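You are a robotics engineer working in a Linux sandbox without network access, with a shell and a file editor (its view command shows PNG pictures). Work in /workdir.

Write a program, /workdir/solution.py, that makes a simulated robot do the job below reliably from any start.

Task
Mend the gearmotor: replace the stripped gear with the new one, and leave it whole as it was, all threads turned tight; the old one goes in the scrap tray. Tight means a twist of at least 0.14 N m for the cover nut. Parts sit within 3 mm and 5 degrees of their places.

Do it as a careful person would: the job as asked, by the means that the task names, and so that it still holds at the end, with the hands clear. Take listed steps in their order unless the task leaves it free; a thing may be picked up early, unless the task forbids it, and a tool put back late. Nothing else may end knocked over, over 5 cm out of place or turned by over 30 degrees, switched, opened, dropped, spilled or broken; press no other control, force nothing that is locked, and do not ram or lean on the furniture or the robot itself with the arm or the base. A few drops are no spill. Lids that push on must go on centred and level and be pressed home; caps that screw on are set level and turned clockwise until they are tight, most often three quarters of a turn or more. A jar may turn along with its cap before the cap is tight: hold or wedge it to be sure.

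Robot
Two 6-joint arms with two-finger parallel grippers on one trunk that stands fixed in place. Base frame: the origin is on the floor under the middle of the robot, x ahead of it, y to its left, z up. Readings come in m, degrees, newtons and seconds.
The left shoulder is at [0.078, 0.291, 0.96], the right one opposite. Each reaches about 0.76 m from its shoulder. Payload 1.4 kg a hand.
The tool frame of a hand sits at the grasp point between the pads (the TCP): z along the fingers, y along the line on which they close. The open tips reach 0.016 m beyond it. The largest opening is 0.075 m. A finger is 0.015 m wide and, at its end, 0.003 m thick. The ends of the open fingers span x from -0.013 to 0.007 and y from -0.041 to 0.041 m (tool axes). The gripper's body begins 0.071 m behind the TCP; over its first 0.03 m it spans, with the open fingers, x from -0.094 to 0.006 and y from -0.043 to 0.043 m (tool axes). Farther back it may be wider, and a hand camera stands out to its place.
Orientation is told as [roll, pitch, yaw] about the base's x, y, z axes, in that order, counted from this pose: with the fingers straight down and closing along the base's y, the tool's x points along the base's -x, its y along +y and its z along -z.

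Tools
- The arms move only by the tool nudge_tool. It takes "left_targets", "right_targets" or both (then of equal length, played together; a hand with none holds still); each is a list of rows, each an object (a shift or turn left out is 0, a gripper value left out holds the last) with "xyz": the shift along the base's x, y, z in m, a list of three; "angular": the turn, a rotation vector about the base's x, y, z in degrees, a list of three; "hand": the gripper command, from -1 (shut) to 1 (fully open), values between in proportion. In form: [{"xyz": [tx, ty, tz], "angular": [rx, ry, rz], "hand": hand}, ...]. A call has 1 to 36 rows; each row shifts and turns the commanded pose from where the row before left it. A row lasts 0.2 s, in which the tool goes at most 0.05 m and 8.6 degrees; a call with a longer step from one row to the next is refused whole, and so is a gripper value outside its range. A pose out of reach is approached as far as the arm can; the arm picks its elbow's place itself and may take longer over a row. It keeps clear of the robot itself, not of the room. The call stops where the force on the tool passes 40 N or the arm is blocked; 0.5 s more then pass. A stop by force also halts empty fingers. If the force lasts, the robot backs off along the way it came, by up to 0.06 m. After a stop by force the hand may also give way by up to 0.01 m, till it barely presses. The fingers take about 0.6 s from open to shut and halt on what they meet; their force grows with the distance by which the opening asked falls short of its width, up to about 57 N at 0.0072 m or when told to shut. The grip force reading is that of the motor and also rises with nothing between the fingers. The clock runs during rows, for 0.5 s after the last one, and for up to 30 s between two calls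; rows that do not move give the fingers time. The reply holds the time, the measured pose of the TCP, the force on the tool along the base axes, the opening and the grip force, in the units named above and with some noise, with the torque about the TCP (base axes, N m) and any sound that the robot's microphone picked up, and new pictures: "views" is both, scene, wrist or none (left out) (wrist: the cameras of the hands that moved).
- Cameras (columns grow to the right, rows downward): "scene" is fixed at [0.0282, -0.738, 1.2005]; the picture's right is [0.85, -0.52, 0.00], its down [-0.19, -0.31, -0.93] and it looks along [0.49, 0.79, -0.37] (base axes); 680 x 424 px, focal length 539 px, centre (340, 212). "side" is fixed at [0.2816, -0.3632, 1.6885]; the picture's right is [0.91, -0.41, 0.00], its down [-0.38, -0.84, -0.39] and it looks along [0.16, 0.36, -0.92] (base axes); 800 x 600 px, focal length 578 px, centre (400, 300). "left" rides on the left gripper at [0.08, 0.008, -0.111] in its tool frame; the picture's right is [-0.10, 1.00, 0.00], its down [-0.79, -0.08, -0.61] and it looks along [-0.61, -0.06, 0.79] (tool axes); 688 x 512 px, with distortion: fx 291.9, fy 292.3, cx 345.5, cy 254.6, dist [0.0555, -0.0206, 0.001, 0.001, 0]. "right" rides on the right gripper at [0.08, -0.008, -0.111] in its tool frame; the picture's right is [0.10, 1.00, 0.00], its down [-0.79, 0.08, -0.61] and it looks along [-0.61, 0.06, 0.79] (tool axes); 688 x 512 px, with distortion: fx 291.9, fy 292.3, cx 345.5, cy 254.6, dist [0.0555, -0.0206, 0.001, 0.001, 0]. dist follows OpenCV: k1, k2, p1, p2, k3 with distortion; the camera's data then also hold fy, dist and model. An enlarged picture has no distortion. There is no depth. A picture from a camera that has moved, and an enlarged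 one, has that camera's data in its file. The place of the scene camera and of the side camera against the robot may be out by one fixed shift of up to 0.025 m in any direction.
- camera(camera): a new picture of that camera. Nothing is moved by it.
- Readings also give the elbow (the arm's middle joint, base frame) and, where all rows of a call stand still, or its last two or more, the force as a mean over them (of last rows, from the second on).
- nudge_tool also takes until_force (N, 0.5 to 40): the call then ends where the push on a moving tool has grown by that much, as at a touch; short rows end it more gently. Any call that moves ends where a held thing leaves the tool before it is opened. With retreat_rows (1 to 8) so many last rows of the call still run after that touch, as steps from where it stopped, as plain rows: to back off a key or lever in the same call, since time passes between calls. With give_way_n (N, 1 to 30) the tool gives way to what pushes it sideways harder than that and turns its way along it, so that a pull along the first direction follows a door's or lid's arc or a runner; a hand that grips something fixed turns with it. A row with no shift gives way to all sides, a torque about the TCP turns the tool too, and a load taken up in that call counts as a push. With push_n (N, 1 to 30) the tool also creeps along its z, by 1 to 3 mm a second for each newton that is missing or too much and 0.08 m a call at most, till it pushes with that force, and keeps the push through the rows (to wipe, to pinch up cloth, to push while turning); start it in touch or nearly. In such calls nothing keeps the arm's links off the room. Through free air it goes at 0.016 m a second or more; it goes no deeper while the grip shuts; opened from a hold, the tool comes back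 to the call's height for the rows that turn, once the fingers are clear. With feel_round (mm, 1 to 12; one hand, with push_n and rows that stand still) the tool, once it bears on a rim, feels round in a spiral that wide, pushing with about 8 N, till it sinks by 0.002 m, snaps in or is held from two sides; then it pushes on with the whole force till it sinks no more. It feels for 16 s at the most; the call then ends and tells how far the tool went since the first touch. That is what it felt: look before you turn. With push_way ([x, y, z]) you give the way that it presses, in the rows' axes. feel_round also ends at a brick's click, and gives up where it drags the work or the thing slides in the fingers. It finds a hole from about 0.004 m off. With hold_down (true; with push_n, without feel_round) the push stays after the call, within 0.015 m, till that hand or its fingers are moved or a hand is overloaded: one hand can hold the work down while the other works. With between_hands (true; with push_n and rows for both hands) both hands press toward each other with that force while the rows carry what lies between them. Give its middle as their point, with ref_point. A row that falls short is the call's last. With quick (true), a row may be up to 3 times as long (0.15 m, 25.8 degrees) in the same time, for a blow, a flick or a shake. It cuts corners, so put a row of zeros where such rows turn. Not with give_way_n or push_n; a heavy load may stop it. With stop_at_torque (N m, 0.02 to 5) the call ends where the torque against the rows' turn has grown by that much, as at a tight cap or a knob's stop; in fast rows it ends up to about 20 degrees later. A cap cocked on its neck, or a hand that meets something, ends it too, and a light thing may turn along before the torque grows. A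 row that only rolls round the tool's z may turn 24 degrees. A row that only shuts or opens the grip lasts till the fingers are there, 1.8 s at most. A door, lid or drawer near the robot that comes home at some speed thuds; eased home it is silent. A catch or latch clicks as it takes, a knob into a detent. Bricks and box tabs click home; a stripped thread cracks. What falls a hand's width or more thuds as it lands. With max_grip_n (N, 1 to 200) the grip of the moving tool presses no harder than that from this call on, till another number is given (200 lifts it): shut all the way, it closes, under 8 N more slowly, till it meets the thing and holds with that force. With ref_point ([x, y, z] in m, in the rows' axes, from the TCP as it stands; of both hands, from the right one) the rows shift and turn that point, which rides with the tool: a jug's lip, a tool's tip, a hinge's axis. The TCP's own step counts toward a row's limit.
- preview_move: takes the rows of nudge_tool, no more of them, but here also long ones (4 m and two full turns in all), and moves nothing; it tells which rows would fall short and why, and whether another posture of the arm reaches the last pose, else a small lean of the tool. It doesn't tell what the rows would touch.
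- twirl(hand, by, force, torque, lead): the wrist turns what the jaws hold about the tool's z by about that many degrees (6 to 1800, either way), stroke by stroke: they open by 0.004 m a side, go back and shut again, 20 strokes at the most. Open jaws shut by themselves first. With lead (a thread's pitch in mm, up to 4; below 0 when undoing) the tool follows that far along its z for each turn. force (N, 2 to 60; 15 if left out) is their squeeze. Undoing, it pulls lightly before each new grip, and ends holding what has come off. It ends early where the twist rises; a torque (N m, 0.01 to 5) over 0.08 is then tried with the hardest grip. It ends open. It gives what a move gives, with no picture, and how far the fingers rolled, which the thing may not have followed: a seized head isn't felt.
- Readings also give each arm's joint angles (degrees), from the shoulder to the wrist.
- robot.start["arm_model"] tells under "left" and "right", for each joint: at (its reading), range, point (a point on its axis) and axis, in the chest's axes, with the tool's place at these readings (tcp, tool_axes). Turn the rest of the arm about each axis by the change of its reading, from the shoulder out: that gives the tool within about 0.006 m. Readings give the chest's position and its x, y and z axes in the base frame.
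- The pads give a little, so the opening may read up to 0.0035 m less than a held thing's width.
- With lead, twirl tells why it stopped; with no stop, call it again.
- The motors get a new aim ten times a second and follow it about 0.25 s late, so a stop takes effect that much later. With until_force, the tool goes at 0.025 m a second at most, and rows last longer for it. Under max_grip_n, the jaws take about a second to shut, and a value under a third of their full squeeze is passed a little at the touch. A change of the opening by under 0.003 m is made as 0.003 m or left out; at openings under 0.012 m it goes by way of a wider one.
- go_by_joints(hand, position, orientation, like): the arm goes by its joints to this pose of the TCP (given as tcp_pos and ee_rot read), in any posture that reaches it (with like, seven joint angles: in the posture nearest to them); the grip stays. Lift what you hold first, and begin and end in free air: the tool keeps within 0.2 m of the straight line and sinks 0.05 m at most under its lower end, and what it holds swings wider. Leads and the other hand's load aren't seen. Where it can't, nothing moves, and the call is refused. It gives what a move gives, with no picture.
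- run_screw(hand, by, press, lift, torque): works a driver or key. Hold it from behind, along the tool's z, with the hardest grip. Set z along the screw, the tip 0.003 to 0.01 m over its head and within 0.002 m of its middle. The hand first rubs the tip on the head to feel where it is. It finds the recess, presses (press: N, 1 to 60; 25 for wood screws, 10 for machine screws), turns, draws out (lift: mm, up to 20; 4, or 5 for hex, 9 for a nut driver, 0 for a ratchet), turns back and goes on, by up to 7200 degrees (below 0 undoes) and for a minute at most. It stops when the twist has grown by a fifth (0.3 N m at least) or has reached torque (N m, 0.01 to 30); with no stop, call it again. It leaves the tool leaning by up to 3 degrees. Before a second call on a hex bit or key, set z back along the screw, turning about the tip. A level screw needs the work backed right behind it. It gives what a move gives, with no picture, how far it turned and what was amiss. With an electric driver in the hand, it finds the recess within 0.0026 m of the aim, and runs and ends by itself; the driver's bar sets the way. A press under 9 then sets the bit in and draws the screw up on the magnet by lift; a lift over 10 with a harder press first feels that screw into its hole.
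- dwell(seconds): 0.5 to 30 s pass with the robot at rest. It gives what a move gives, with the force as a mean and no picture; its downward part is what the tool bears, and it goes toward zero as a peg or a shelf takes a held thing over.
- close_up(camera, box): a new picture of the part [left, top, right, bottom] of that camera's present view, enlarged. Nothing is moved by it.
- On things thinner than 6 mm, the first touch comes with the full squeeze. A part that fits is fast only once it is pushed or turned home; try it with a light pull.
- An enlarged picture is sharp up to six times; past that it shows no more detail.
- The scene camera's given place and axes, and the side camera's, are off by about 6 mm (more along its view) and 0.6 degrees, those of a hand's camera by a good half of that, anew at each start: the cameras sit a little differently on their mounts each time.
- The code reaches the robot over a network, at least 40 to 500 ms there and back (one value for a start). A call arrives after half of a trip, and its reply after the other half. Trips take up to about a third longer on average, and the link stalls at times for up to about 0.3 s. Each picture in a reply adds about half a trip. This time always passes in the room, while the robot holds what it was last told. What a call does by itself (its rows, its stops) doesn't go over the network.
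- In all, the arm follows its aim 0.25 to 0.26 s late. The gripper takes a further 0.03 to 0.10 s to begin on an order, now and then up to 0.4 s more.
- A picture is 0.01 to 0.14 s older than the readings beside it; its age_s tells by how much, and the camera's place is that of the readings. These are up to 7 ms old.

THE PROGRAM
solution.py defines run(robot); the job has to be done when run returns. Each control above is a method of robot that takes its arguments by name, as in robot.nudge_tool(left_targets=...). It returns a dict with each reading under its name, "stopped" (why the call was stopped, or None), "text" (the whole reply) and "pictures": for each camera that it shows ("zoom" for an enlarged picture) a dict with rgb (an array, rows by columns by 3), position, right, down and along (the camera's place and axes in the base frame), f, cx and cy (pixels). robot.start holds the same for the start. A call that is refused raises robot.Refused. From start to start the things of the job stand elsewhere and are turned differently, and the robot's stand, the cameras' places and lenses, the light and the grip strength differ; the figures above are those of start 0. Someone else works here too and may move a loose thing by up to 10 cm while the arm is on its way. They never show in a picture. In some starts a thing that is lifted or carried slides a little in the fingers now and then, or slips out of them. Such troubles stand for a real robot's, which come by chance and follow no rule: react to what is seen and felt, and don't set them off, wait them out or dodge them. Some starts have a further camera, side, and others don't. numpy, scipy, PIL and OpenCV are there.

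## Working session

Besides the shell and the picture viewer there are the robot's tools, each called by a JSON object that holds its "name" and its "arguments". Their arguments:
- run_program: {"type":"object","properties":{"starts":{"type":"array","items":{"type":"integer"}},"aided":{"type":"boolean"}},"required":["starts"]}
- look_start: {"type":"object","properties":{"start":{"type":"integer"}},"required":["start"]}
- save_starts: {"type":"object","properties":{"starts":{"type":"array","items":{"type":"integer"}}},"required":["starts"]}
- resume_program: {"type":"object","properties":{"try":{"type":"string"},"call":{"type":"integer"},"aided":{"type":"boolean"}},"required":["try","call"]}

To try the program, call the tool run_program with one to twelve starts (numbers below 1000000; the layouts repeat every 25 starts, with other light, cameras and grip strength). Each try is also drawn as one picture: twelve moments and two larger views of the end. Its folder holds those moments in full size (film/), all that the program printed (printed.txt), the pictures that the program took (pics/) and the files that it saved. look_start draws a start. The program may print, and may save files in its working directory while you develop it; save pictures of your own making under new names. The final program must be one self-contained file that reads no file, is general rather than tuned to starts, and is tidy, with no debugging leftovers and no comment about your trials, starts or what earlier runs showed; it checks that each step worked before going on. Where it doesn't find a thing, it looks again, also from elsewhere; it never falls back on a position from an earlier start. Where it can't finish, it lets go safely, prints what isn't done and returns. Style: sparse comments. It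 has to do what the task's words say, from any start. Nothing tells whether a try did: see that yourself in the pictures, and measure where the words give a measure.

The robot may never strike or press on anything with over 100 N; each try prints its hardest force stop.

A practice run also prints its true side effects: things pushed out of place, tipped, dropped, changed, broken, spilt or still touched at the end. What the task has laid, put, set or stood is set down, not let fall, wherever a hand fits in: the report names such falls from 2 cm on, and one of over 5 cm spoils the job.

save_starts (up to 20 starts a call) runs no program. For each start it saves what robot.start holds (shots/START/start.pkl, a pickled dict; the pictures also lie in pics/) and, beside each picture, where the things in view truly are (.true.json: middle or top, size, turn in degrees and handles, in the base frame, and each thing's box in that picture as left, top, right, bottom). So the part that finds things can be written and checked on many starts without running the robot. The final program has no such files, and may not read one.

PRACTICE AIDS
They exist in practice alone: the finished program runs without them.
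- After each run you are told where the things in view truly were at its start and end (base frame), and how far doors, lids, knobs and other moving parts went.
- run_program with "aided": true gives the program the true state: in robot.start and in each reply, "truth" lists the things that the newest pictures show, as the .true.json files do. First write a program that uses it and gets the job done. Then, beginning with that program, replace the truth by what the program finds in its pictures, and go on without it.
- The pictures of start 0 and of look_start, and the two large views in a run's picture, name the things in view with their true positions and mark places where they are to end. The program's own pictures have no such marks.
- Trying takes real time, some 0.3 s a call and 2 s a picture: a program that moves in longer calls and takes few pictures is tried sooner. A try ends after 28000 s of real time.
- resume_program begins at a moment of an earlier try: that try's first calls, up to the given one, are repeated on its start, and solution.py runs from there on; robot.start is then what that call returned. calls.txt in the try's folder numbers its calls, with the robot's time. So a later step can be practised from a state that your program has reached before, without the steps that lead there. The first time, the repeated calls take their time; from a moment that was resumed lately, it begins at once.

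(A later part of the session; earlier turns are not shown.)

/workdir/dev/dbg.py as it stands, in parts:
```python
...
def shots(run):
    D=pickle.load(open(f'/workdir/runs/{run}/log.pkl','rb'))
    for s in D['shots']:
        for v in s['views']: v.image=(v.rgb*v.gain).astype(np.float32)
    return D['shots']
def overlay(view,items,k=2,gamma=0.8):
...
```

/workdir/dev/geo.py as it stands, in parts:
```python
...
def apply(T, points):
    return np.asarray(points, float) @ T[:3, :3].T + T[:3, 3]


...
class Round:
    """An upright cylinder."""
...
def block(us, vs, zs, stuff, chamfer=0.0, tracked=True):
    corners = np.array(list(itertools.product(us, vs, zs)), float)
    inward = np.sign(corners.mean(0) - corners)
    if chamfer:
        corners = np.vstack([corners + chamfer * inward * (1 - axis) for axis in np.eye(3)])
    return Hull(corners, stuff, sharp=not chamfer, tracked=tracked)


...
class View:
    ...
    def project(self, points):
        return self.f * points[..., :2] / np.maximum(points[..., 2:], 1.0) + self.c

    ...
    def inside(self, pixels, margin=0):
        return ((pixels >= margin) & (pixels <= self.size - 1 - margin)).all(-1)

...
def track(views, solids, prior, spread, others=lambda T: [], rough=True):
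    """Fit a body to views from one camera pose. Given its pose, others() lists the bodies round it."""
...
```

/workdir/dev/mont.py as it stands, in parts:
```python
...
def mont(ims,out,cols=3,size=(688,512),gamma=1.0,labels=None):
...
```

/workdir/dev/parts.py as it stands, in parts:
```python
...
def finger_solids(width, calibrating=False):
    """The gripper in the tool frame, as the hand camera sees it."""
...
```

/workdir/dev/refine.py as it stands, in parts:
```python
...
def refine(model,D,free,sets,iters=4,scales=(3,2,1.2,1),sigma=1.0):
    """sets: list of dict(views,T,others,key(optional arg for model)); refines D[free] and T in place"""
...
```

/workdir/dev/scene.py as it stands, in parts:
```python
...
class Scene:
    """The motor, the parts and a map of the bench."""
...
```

View /tmp/m1.png

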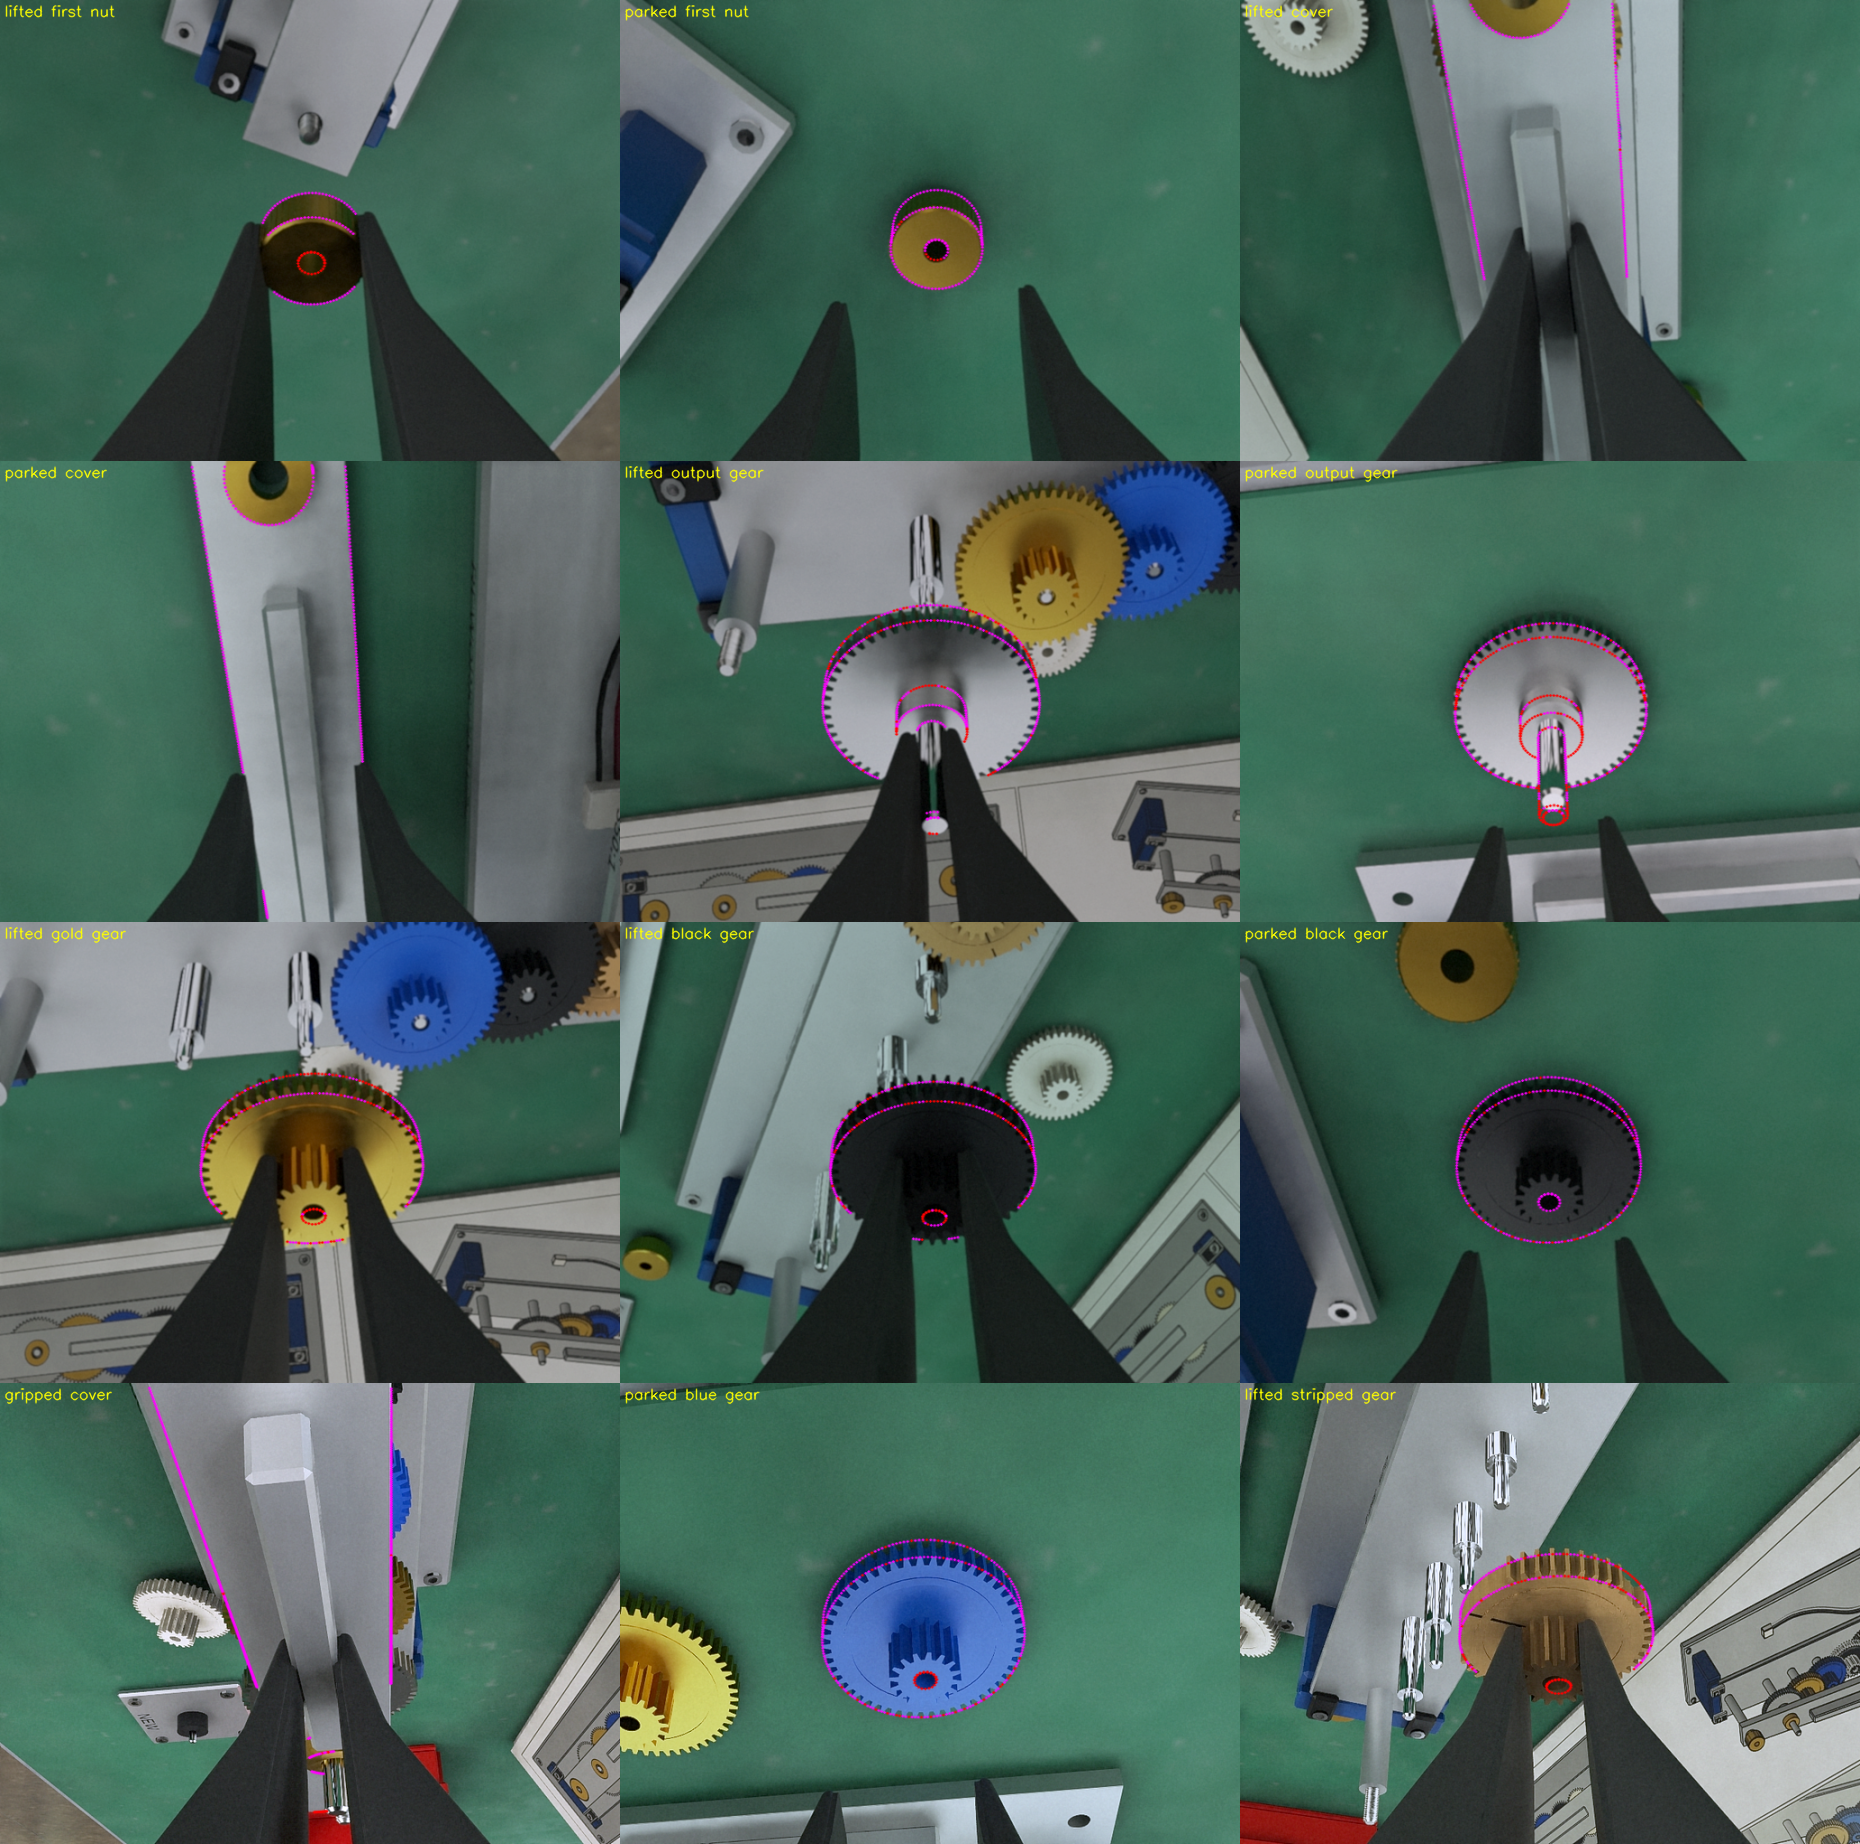

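```bash
cd /workdir/dev; mkdir -p old/v2; cp *.py old/v2/; cat > cal6.py <<'E'
from refine import *
S=shots('010_start6')+shots('010_start23')
sc=Scene(); P={p.name:p for p in sc.parts}
D=dict(L=108.,W=14.,a=-60.,b=30.3,w=4.,top=16.,c=1.2,bu=51.3,br=8.,bt=11.,bore=3.5,hole=3.,th=6.)
def model(d):
    rib=block((d['a'],d['b']),(-d['w'],d['w']),(4,d['top']),STEEL,d['c']); rib.sharp=True
    return [block((-d['L'],d['L']),(-d['W'],d['W']),(0,d['th']),STEEL),rib,Round(d['bu'],0,d['br'],6,d['bt'],BRASS),Round(d['bu'],0,d['bore'],d['bt']-.05,d['bt']+.05,BLACK)]+[Round(98*k,0,d['hole'],5.95,6.05,MAT) for k in(-1,1)]
sets=[]
for s in S:
    st,W=s['parts']['cover']
    if st or (W is None and s['held']!='cover'): continue
    T=inv(s['camera'])@s['hold'] if s['held']=='cover' else inv(s['eye'])@W
    M=inv(s['eye'])@s['motor']
    oth=[(finger_solids(s['views'][0].width),inv(s['camera'])),(sc.frame,M)]+([(P[s['held']].solids,inv(s['camera'])@s['hold'])] if s['held'] and s['held']!='cover' else [])
    v=s['views'][0]
    if v.inside(v.project(apply(T,P['cover'].points))).mean()<.6: continue
    T,_,met=track(s['views'],model(D),T,np.diag([3,3,2,.7,.7,1.7])**2,lambda T:oth)
    if met>.75: sets.append(dict(views=s['views'],T=T,others=oth,tag=s['tag']))
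refine(model,D,[k for k in D if k not in('c','W','L')],sets,iters=4,scales=(2.5,2,1.5,1,1))
ss=[s for s in sets if 'cover' in s['tag']]
mont([overlay(s['views'][1],[(model(D),s['T'],s['others'])],2) for s in (ss[0],ss[2],ss[-1],sets[7])],'/tmp/m1.png',2,(800,595))
E
python3 cal6.py; grep -h -o 'out of reach[^]]*' ../runs/*/printed.txt | sed 's/[0-9.]\+/N/g' | sort | uniq -c | sort -rn | cut -c1-230 | head; grep -rh 'would meet' ../runs/*/printed.txt | head -3 | cut -c1-400
```

```text
a=-60.09(0.04) b=30.12(0.04) w=4.12(0.00) top=16.05(0.01) bu=51.21(0.04) br=7.96(0.01) bt=10.89(0.02) bore=3.52(0.01) hole=2.93(0.01) th=5.74(0.01)
met [0.93 0.94 0.92 0.92 0.87 0.86 0.91 0.89 0.9  0.9  0.88 0.96 0.88 0.95 0.95 0.91 0.95 0.79 0.86 0.98 0.94 0.93 0.95 0.88 0.89 0.88 0.91 0.92 0.88 0.89 0.92 0.9  0.93 0.88 0.92 0.91 0.88 0.93 0.92
 0.9  0.91]
rms [0.43 0.54 0.44 0.42 0.43 0.43 0.47 0.44 0.44 0.45 0.43 0.57 0.61 0.47 0.59 0.6  0.46 0.63 0.56 0.4  0.5  0.44 0.46 0.48 0.48 0.42 0.42 0.45 0.44 0.43 0.54 0.54 0.47 0.43 0.3  0.57 0.53 0.52 0.47
 0.48 0.59]
     13 out of reach, approached as far as the arm can: row N (row N: joint N at its end (N is at the shoulder); short by N m and N degrees)', "right joints allow a turn about the tool's z of: [N, -N
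     12 out of reach, approached as far as the arm can: row N (row N: joint N at its end (N is at the shoulder); short by N m and N degrees)'
     10 out of reach, approached as far as the arm can: row N (row N: joint N at its end (N is at the shoulder); short by N m and N degrees)', 'right hand out of reach, approached as far as the arm can: row N (row N: joint N at it
-100 0 20 765 slack [17, 31, 43, 51, 46, 39] left hand would fall short: row 12, 13, 14, 15, 16, 17, 18, 19, 20, 21, 22, 23, 24, 25, 26, 27 (row 12: the arm would meet the robot's body; short by 0.004 m and 0.0 degrees; no clear posture reaches the last pose from here)
-100 -50 20 765 slack [25, 40, 53, 65, 69, 68] left hand would fall short: row 17, 18, 19, 20, 21, 22, 23, 24, 25, 26, 27 (row 17: the arm would meet the robot's body; short by 0.004 m and 0.0 degrees; no clear posture reaches the last pose from here)
0 0 0 765 slack [23, 39, 46, 51, 55, 52] left hand would fall short: row 26, 27 (row 26: the arm would meet the robot's body; short by 0.013 m and 0.0 degrees; no clear posture reaches the last pose from here)
```

View /tmp/m1.png

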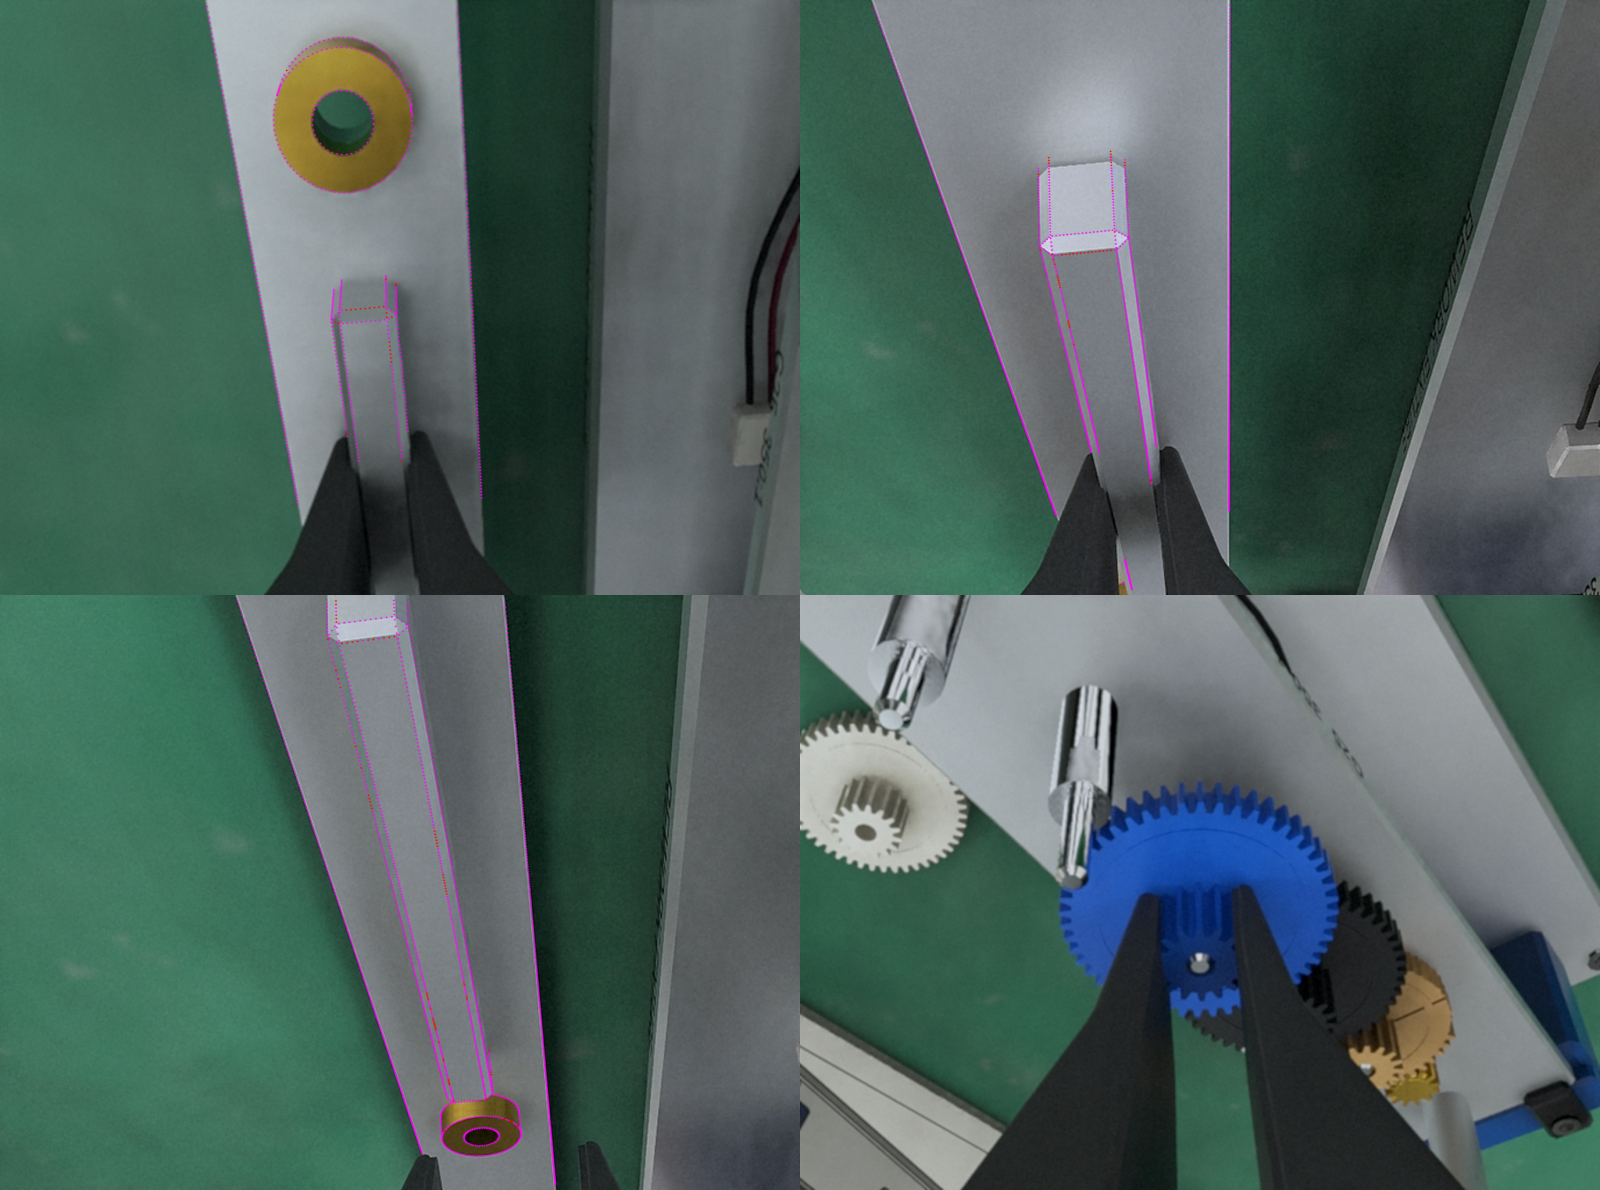

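```bash
cd /workdir; ls; ls dev runs; wc -l dev/*.py; cat dev/geo.py
```

```text
dev
pics
runs
shots
solution.py
start0
dev:
__pycache__
arm.py
ba0.py
cal1.py
cal2.py
cal4.py
cal5.py
cal6.py
cal_f.py
cal_f2.py
cal_f3.py
dbg.py
exp1.py
exp2.py
exp3.py
exp4.py
exp5.py
exp6.py
geo.py
job.py
kin.py
mont.py
old
parts.py
refine.py
scene.py
t_cal.py
t_f.py
t_find.py
t_fric.py
t_held.py
t_kin.py
t_look.py
t_plan.py
t_s.py
t_s2.py
t_s3.py
t_sag.py
t_sag2.py
use.sh

runs:
003_start20
004_start20
005_start20
006_start20
007_start20
008_start0
008_start13
008_start16
008_start17
008_start18
008_start19
008_start2
008_start23
008_start24
008_start5
008_start6
008_start9
009_start20
010_start16
010_start20
010_start23
010_start6
011_start0
011_start16
011_start2
011_start20
011_start23
011_start5
011_start6
011_start9
  213 dev/arm.py
   34 dev/ba0.py
   49 dev/cal1.py
   16 dev/cal2.py
   15 dev/cal4.py
   29 dev/cal5.py
   21 dev/cal6.py
   49 dev/cal_f.py
   41 dev/cal_f2.py
   40 dev/cal_f3.py
   25 dev/dbg.py
   37 dev/exp1.py
   29 dev/exp2.py
   18 dev/exp3.py
   23 dev/exp4.py
   31 dev/exp5.py
   33 dev/exp6.py
  358 dev/geo.py
  250 dev/job.py
   54 dev/kin.py
   16 dev/mont.py
   86 dev/parts.py
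   36 dev/refine.py
  125 dev/scene.py
   14 dev/t_cal.py
   10 dev/t_f.py
   33 dev/t_find.py
   12 dev/t_fric.py
   24 dev/t_held.py
   24 dev/t_kin.py
    8 dev/t_look.py
   21 dev/t_plan.py
    8 dev/t_s.py
   20 dev/t_s2.py
   13 dev/t_s3.py
   12 dev/t_sag.py
   15 dev/t_sag2.py
 1842 total
"""Mend the gearmotor. Lengths are in mm and angles in degrees unless they go to the robot."""
import itertools

import cv2
import numpy as np
from scipy.ndimage import gaussian_filter1d
from scipy.optimize import least_squares
from scipy.spatial import ConvexHull
from scipy.spatial.transform import Rotation

# ---------------------------------------------------------------- geometry

X, Y, Z = np.eye(3)
DOWN = np.diag([-1.0, 1.0, -1.0])
norm = np.linalg.norm


def unit(v):
    return v / np.maximum(norm(v, axis=-1, keepdims=True), 1e-12)


def rot(vector):
    return cv2.Rodrigues(np.radians(np.asarray(vector, float)))[0]


def turn_of(R):
    return Rotation.from_matrix(R).as_rotvec(degrees=True)


def pose(p=(0, 0, 0), R=np.eye(3)):
    T = np.eye(4)
    T[:3, :3], T[:3, 3] = R, p
    return T


def inv(T):
    return pose(-T[:3, :3].T @ T[:3, 3], T[:3, :3].T)


def apply(T, points):
    return np.asarray(points, float) @ T[:3, :3].T + T[:3, 3]


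def shifted(T, by):
    return pose(T[:3, 3] + by, T[:3, :3])


def twist(d):
    return pose(d[:3], rot(d[3:]))


def untwist(T):
    return np.r_[T[:3, 3], turn_of(T[:3, :3])]


def pose_spread(spread, pivot):
    """The covariance of a twist about the origin, given that of a twist about a pivot."""
    move = np.eye(6)
    move[:3, 3:] = np.radians(np.cross(np.eye(3), pivot))
    return move @ spread @ move.T


def angle_between(a, b):
    return np.degrees(np.arccos(np.clip(unit(a) @ unit(b), -1, 1)))


def swing(a, b):
    """The shortest rotation that takes direction a to direction b."""
    axis = np.cross(a, b)
    if norm(axis) < 1e-9:
        axis = np.cross(a, X if abs(a[0]) < 0.9 else Y)
    return rot(unit(axis) * angle_between(a, b))


def on_level(eye, rays, height):
    """Where rays of a camera meet a level plane."""
    rays = rays @ eye[:3, :3].T
    return eye[:3, 3] + rays * (height - eye[2, 3]) / np.minimum(rays[..., 2:], -0.05)


def yaw_of(direction):
    return np.degrees(np.arctan2(direction[1], direction[0]))


def wrap(angle):
    return (angle + 180) % 360 - 180


class Hull:
    """A convex solid. Creases are tracked only where it is marked as sharp."""

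    def __init__(self, points, stuff, sharp=False, tracked=True):
        self.points, self.stuff, self.sharp, self.tracked = np.array(points, float), stuff, sharp, tracked
        hull = ConvexHull(self.points)
        self.planes, face = np.unique(hull.equations.round(5) + 0.0, axis=0, return_inverse=True)
        face = face.ravel()
        self.edges = np.array([(*np.delete(hull.simplices[i], k), face[i], face[j])
                               for i, near in enumerate(hull.neighbors) for k, j in enumerate(near) if face[i] < face[j]])
        self.centre = (self.points.min(0) + self.points.max(0)) / 2
        self.reach = norm(self.points - self.centre, axis=1).max()

    def distance(self, points):
        return (points @ self.planes[:, :3].T + self.planes[:, 3]).max(-1)

    def hit(self, eye, rays):
        rate = rays @ self.planes[:, :3].T
        t = -(self.planes[:, :3] @ eye + self.planes[:, 3]) / np.where(np.abs(rate) < 1e-12, 1e-12, rate)
        enter = np.where(rate < 0, t, -np.inf).max(1)
        leave = np.where(rate >= 0, t, np.inf).min(1)
        return np.where((enter < leave) & (enter > 0), enter, np.inf)

    def rim(self):
        ends = self.points[self.edges[:, :2]]
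        return np.vstack([self.points] + [line_samples(a, b, 4.0)[0] for a, b in ends])

    def outline(self, eye, step):
        facing = self.planes[:, :3] @ eye + self.planes[:, 3] > 0
        for a, b, f, g in self.edges:
            if facing[f] != facing[g] or (self.sharp and facing[f]):
                yield line_samples(self.points[a], self.points[b], step) + (facing[f] == facing[g],)


class Round:
    """An upright cylinder."""

    def __init__(self, u, v, radius, low, high, stuff, tracked=True):
        self.xy, self.radius, self.low, self.high = np.array([u, v], float), radius, low, high
        self.stuff, self.tracked = stuff, tracked
        self.centre = np.array([u, v, (low + high) / 2])
        self.reach = np.hypot(radius, (high - low) / 2)

    def distance(self, points):
        out = norm(points[..., :2] - self.xy, axis=-1) - self.radius
        up = np.maximum(self.low - points[..., 2], points[..., 2] - self.high)
        return np.minimum(np.maximum(out, up), 0) + np.hypot(np.maximum(out, 0), np.maximum(up, 0))

    def hit(self, eye, rays):
        o = eye[:2] - self.xy
        a, b = (rays[:, :2] ** 2).sum(1) + 1e-12, rays[:, :2] @ o
        square = b * b - a * (o @ o - self.radius ** 2)
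        root = np.sqrt(np.maximum(square, 0))
        caps = (np.array([[self.low], [self.high]]) - eye[2]) / np.where(np.abs(rays[:, 2]) < 1e-12, 1e-12, rays[:, 2])
        enter, leave = np.maximum((-b - root) / a, caps.min(0)), np.minimum((-b + root) / a, caps.max(0))
        return np.where((square > 0) & (enter < leave) & (enter > 0), enter, np.inf)

    def rim(self):
        a = np.linspace(0, 2 * np.pi, int(2 * self.radius) + 4, endpoint=False)
        return np.c_[self.xy + self.radius * np.c_[np.cos(a), np.sin(a)], np.full(len(a), self.high)]

    def outline(self, eye, step):
        o = eye[:2] - self.xy
        count = max(10, int(2 * np.pi * self.radius / step))
        a = (np.arange(count) + 0.5) * 2 * np.pi / count
        out = np.c_[np.cos(a), np.sin(a)]
        side = out @ o > self.radius
        for z, cap in ((self.high, eye[2] > self.high), (self.low, eye[2] < self.low)):
            ring = np.c_[self.xy + self.radius * out, np.full(count, z)]
            along = np.c_[-out[:, 1], out[:, 0], np.zeros(count)]
            yield ring[side != cap], along[side != cap], False
            if cap:
                yield ring[side], along[side], True
        if norm(o) > self.radius:
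            for sign in (-1, 1):
                a = np.arctan2(o[1], o[0]) + sign * np.arccos(self.radius / norm(o))
                xy = self.xy + self.radius * np.array([np.cos(a), np.sin(a)])
                yield line_samples(np.r_[xy, self.low], np.r_[xy, self.high], step) + (False,)


def line_samples(a, b, step):
    count = int(norm(b - a) / step)
    share = (np.arange(count)[:, None] + 0.5) / max(count, 1)
    return a + share * (b - a), np.tile(unit(b - a), (count, 1))


def block(us, vs, zs, stuff, chamfer=0.0, tracked=True):
    corners = np.array(list(itertools.product(us, vs, zs)), float)
    inward = np.sign(corners.mean(0) - corners)
    if chamfer:
        corners = np.vstack([corners + chamfer * inward * (1 - axis) for axis in np.eye(3)])
    return Hull(corners, stuff, sharp=not chamfer, tracked=tracked)


def cast(bodies, eye, rays):
    """Distance to, and stuff of, the first solid that each unit ray meets. A body is (solids, pose)."""
    depth, stuff = np.full(len(rays), np.inf), np.full(len(rays), MAT)
    for solids, T in bodies:
        o, d = apply(inv(T), eye), rays @ T[:3, :3]
        for solid in solids:
            to = solid.centre - o
            near = np.flatnonzero(to @ to - (d @ to) ** 2 < solid.reach ** 2)
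            if len(near):
                t = solid.hit(o, d[near])
                first = t < depth[near]
                depth[near[first]], stuff[near[first]] = t[first], solid.stuff
    return depth, stuff


# ---------------------------------------------------------------- pictures

MAT, STEEL, BLUE, BRASS, BLACK, BROWN, WHITE, RED, HIDDEN = range(9)
# Red-green and blue-yellow chroma and darkness of each stuff.
LOOKS = np.array([[-0.26, 0.0, 0], [-0.01, 0.0, 0], [-0.18, 0.40, 0], [0.06, -0.32, 0], [0.0, 0.0, 0.25],
                  [0.13, -0.20, 0], [0.0, -0.02, 0], [0.70, -0.35, 0], [0.0, 0.0, 0.25]])
MAT_COLOUR = np.array([47.0, 100.0, 77.0])


class View:
    """A picture without distortion, with its camera's pose as the robot reads it."""

    def __init__(self, picture, gain=1.0):
        self.rgb = np.ascontiguousarray(picture['rgb'])
        self.f, self.c = float(picture['f']), np.array([picture['cx'], picture['cy']], float) - 0.5
        self.size = np.array(self.rgb.shape[1::-1])
        if picture.get('dist') is not None:
            K = np.array([[self.f, 0, self.c[0]], [0, picture['fy'], self.c[1]], [0, 0, 1]])
            self.f *= 1.045
            flat = np.array([[self.f, 0, self.c[0]], [0, self.f, self.c[1]], [0, 0, 1]])
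            self.rgb = cv2.undistort(self.rgb, K, np.array(picture['dist'], float), None, flat)
        axes = np.array([picture['right'], picture['down'], picture['along']], float).T
        self.T = pose(1000 * np.array(picture['position']), Rotation.from_matrix(axes).as_matrix())
        self.gain, self.image = gain, (self.rgb * gain).astype(np.float32)

    def balance(self):
        """Even out brightness and colour cast by the green mat, if enough of it shows."""
        mat = self.mat()
        if mat.mean() > 0.08:
            gain = MAT_COLOUR / np.median(self.image[mat], 0)
            self.gain, self.image = self.gain * gain, (self.image * gain).astype(np.float32)

    def mat(self):
        tint = looks(cv2.blur(self.image, (3, 3)))
        return (tint[..., 0] < -0.115) & (np.abs(tint[..., 1]) < 0.1)

    def project(self, points):
        return self.f * points[..., :2] / np.maximum(points[..., 2:], 1.0) + self.c

    def rays(self, pixels):
        pixels = np.asarray(pixels, float)
        return unit(np.concatenate([(pixels - self.c) / self.f, np.ones(pixels.shape[:-1] + (1,))], -1))

    def inside(self, pixels, margin=0):
        return ((pixels >= margin) & (pixels <= self.size - 1 - margin)).all(-1)

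    def sample(self, pixels, image=None):
        pixels = pixels.astype(np.float32)
        return cv2.remap(self.image if image is None else image, pixels[..., 0], pixels[..., 1], cv2.INTER_LINEAR,
                         borderMode=cv2.BORDER_REPLICATE)


def looks(rgb):
    total = rgb.sum(-1) + 12
    r, g, b = np.moveaxis(rgb, -1, 0) / total
    return np.stack([r - g, b - (r + g) / 2, -0.17 * np.log(total)], -1)


class Edges:
    """The visible edges of a body in a view, with the picture's colours across each of them."""

    def __init__(self, view, solids, T, others, spacing, span, creases=True):
        eye = inv(T)[:3, 3]
        step = spacing * max(60.0, min(s.distance(eye) for s in solids)) / view.f
        pieces = [(p, d, np.full(len(p), crease)) for s in solids if s.tracked
                  for p, d, crease in s.outline(eye, step) if creases or not crease]
        points, along, crease = (np.concatenate(column) for column in zip(*pieces))
        seen = apply(T, points)
        pixel = view.project(seen)
        tangent = unit(view.project(apply(T, points + 0.1 * along)) - pixel)
        normal = tangent[:, ::-1] * [1, -1]
        keep = np.flatnonzero(view.inside(pixel, 4) & (seen[:, 2] > 20))
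        bodies = [(solids, T)] + others(T)
        aside = np.array([0, -1, 1, -3, 3])[:, None, None] * max(1.5, view.f / 400)
        depth, stuff = cast(bodies, np.zeros(3), view.rays(pixel[keep] + aside * normal[keep]).reshape(-1, 3))
        depth, stuff = depth.reshape(5, -1), stuff.reshape(5, -1)
        good = (depth[0] > norm(seen[keep], axis=1) - 0.5) & (stuff != HIDDEN).all(0)
        keep = keep[good]
        self.view, self.points, self.pixel, self.normal = view, points[keep], pixel[keep], normal[keep]
        self.sides, self.crease = stuff[1:3, good], crease[keep]
        self.offsets = np.arange(-span, span + 0.01, 0.5 if span < 10 else 1.0)
        self.colours = np.zeros((0, len(self.offsets), 3))
        if len(keep):
            across = self.pixel[:, None] + self.offsets[:, None] * self.normal[:, None]
            self.colours = np.mean([view.sample(across + k * tangent[keep, None]) for k in (-1.5, 0, 1.5)], 0)

    def offset(self, T):
        return ((self.view.project(apply(T, self.points)) - self.pixel) * self.normal).sum(1)

    def rates(self, T):
        """Pixels across each edge per unit of a twist in the body's frame."""
        seen = apply(T, self.points)
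        lean = (self.normal * seen[:, :2]).sum(1) / seen[:, 2]
        pull = (np.c_[self.normal, -lean] * self.view.f / seen[:, 2:]) @ T[:3, :3]
        return np.c_[pull, np.radians(np.cross(self.points, pull))]

    def strength(self):
        """How much each offset looks like the expected edge (0..1), and the place of the peak near it."""
        per_pixel = 1 / (self.offsets[1] - self.offsets[0])
        slope = norm(gaussian_filter1d(self.colours, 0.7 * per_pixel, axis=1, order=1, mode='nearest'), axis=2)
        left, right = np.roll(slope, 1, 1), np.roll(slope, -1, 1)
        peak = (slope > left) & (slope >= right)
        peak[:, [0, -1]] = False
        place = self.offsets + 0.5 * (right - left) / np.maximum(2 * slope - left - right, 1e-6) / per_pixel
        change = 3.6 * per_pixel * gaussian_filter1d(looks(self.colours), 1.3 * per_pixel, axis=1, order=1, mode='nearest')
        expected = LOOKS[self.sides[1]] - LOOKS[self.sides[0]]
        size = norm(expected, axis=1)
        match = np.einsum('ijk,ik->ij', change, expected) / np.maximum(size, 0.1)[:, None] ** 2
        contrast = np.clip(slope * per_pixel / (0.07 * self.colours.mean(2) + 3), 0, 1)
        typed = np.clip(1.6 * match, 0, 1) * np.sqrt(contrast)
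        return peak * np.where(size[:, None] > 0.1, typed, 0.5 * contrast), np.where(peak, place, self.offsets)


def search(edges, T, spread, rng):
    """The twist within the spread (a covariance) that lays most edges onto edges in the picture."""
    strength, _ = edges.strength()
    rates, rows = edges.rates(T), np.arange(len(strength))
    root = np.linalg.cholesky(spread + 1e-9 * np.eye(6))
    rates = (rates @ root).astype(np.float32)
    best, width = np.zeros((1, 6)), 1.0
    reach = np.sqrt((rates ** 2).sum(1)).mean()
    for blur in np.geomspace(max(1.5, 0.35 * reach), 1.0, 6):
        score = np.log(0.15 + np.minimum(1, 2.5 * blur * gaussian_filter1d(strength, blur, axis=1, mode='constant')))
        tries = np.vstack([best, best[rng.integers(len(best), size=1200)] + width * rng.standard_normal((1200, 6))])
        column = np.clip(np.rint(tries.astype(np.float32) @ rates.T - edges.offsets[0]), 0, len(edges.offsets) - 1)
        total = score[rows, column.astype(int)].mean(1) - 0.004 * (tries ** 2).sum(1)
        best, width = tries[np.argsort(-total)[:25]], min(0.6 * width, 1.2 * blur / reach)
    return root @ best[0]


def settle(edges, T, prior, spread, scales):
    """Refine the body's pose in the camera; returns it, its information and the share of edges that were met."""
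    data = [(e, *e.strength()) for e in edges if len(e.points)]
    info, met = np.linalg.inv(spread + 1e-9 * np.eye(6)), 0.0
    for scale in scales:
        info = np.linalg.inv(spread + 1e-9 * np.eye(6))
        pull, hits = -info @ untwist(inv(prior) @ T), [np.zeros(1)]
        for e, strength, place in data:
            miss = place - e.offset(T)[:, None]
            vote = strength * np.exp(-0.5 * (miss / scale) ** 2)
            rows, best = np.arange(len(vote)), vote.argmax(1)
            e.miss, e.weight = miss[rows, best], vote[rows, best] / (0.1 + vote.sum(1))
            rates = e.rates(T)
            info = info + rates.T @ (rates * e.weight[:, None]) / 4
            pull = pull + rates.T @ (e.weight * e.miss) / 4
            hits.append(vote[rows, best] > 0.15)
        T, met = T @ twist(np.linalg.solve(info, pull)), np.concatenate(hits).mean()
    return T, info, met


def track(views, solids, prior, spread, others=lambda T: [], rough=True):
    """Fit a body to views from one camera pose. Given its pose, others() lists the bodies round it."""
    T, view = prior, views[0]
    if rough:
        edges = Edges(view, solids, T, others, 9, 45, creases=False)
        if len(edges.points) < 12:
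            return prior, np.linalg.inv(spread + 1e-9 * np.eye(6)), 0.0
        T = T @ twist(search(edges, T, spread, np.random.default_rng(0)))
        T, _, _ = settle([Edges(view, solids, T, others, 6, 9)], T, prior, spread, [3, 3, 2, 2, 1.5, 1.5])
    T, _, _ = settle([Edges(v, solids, T, others, 5, 7) for v in views], T, prior, spread, [2.5, 2, 1.5, 1.2, 1, 1])
    return settle([Edges(v, solids, T, others, 4, 4) for v in views], T, prior, spread, [1, 0.8, 0.8, 0.8])
```

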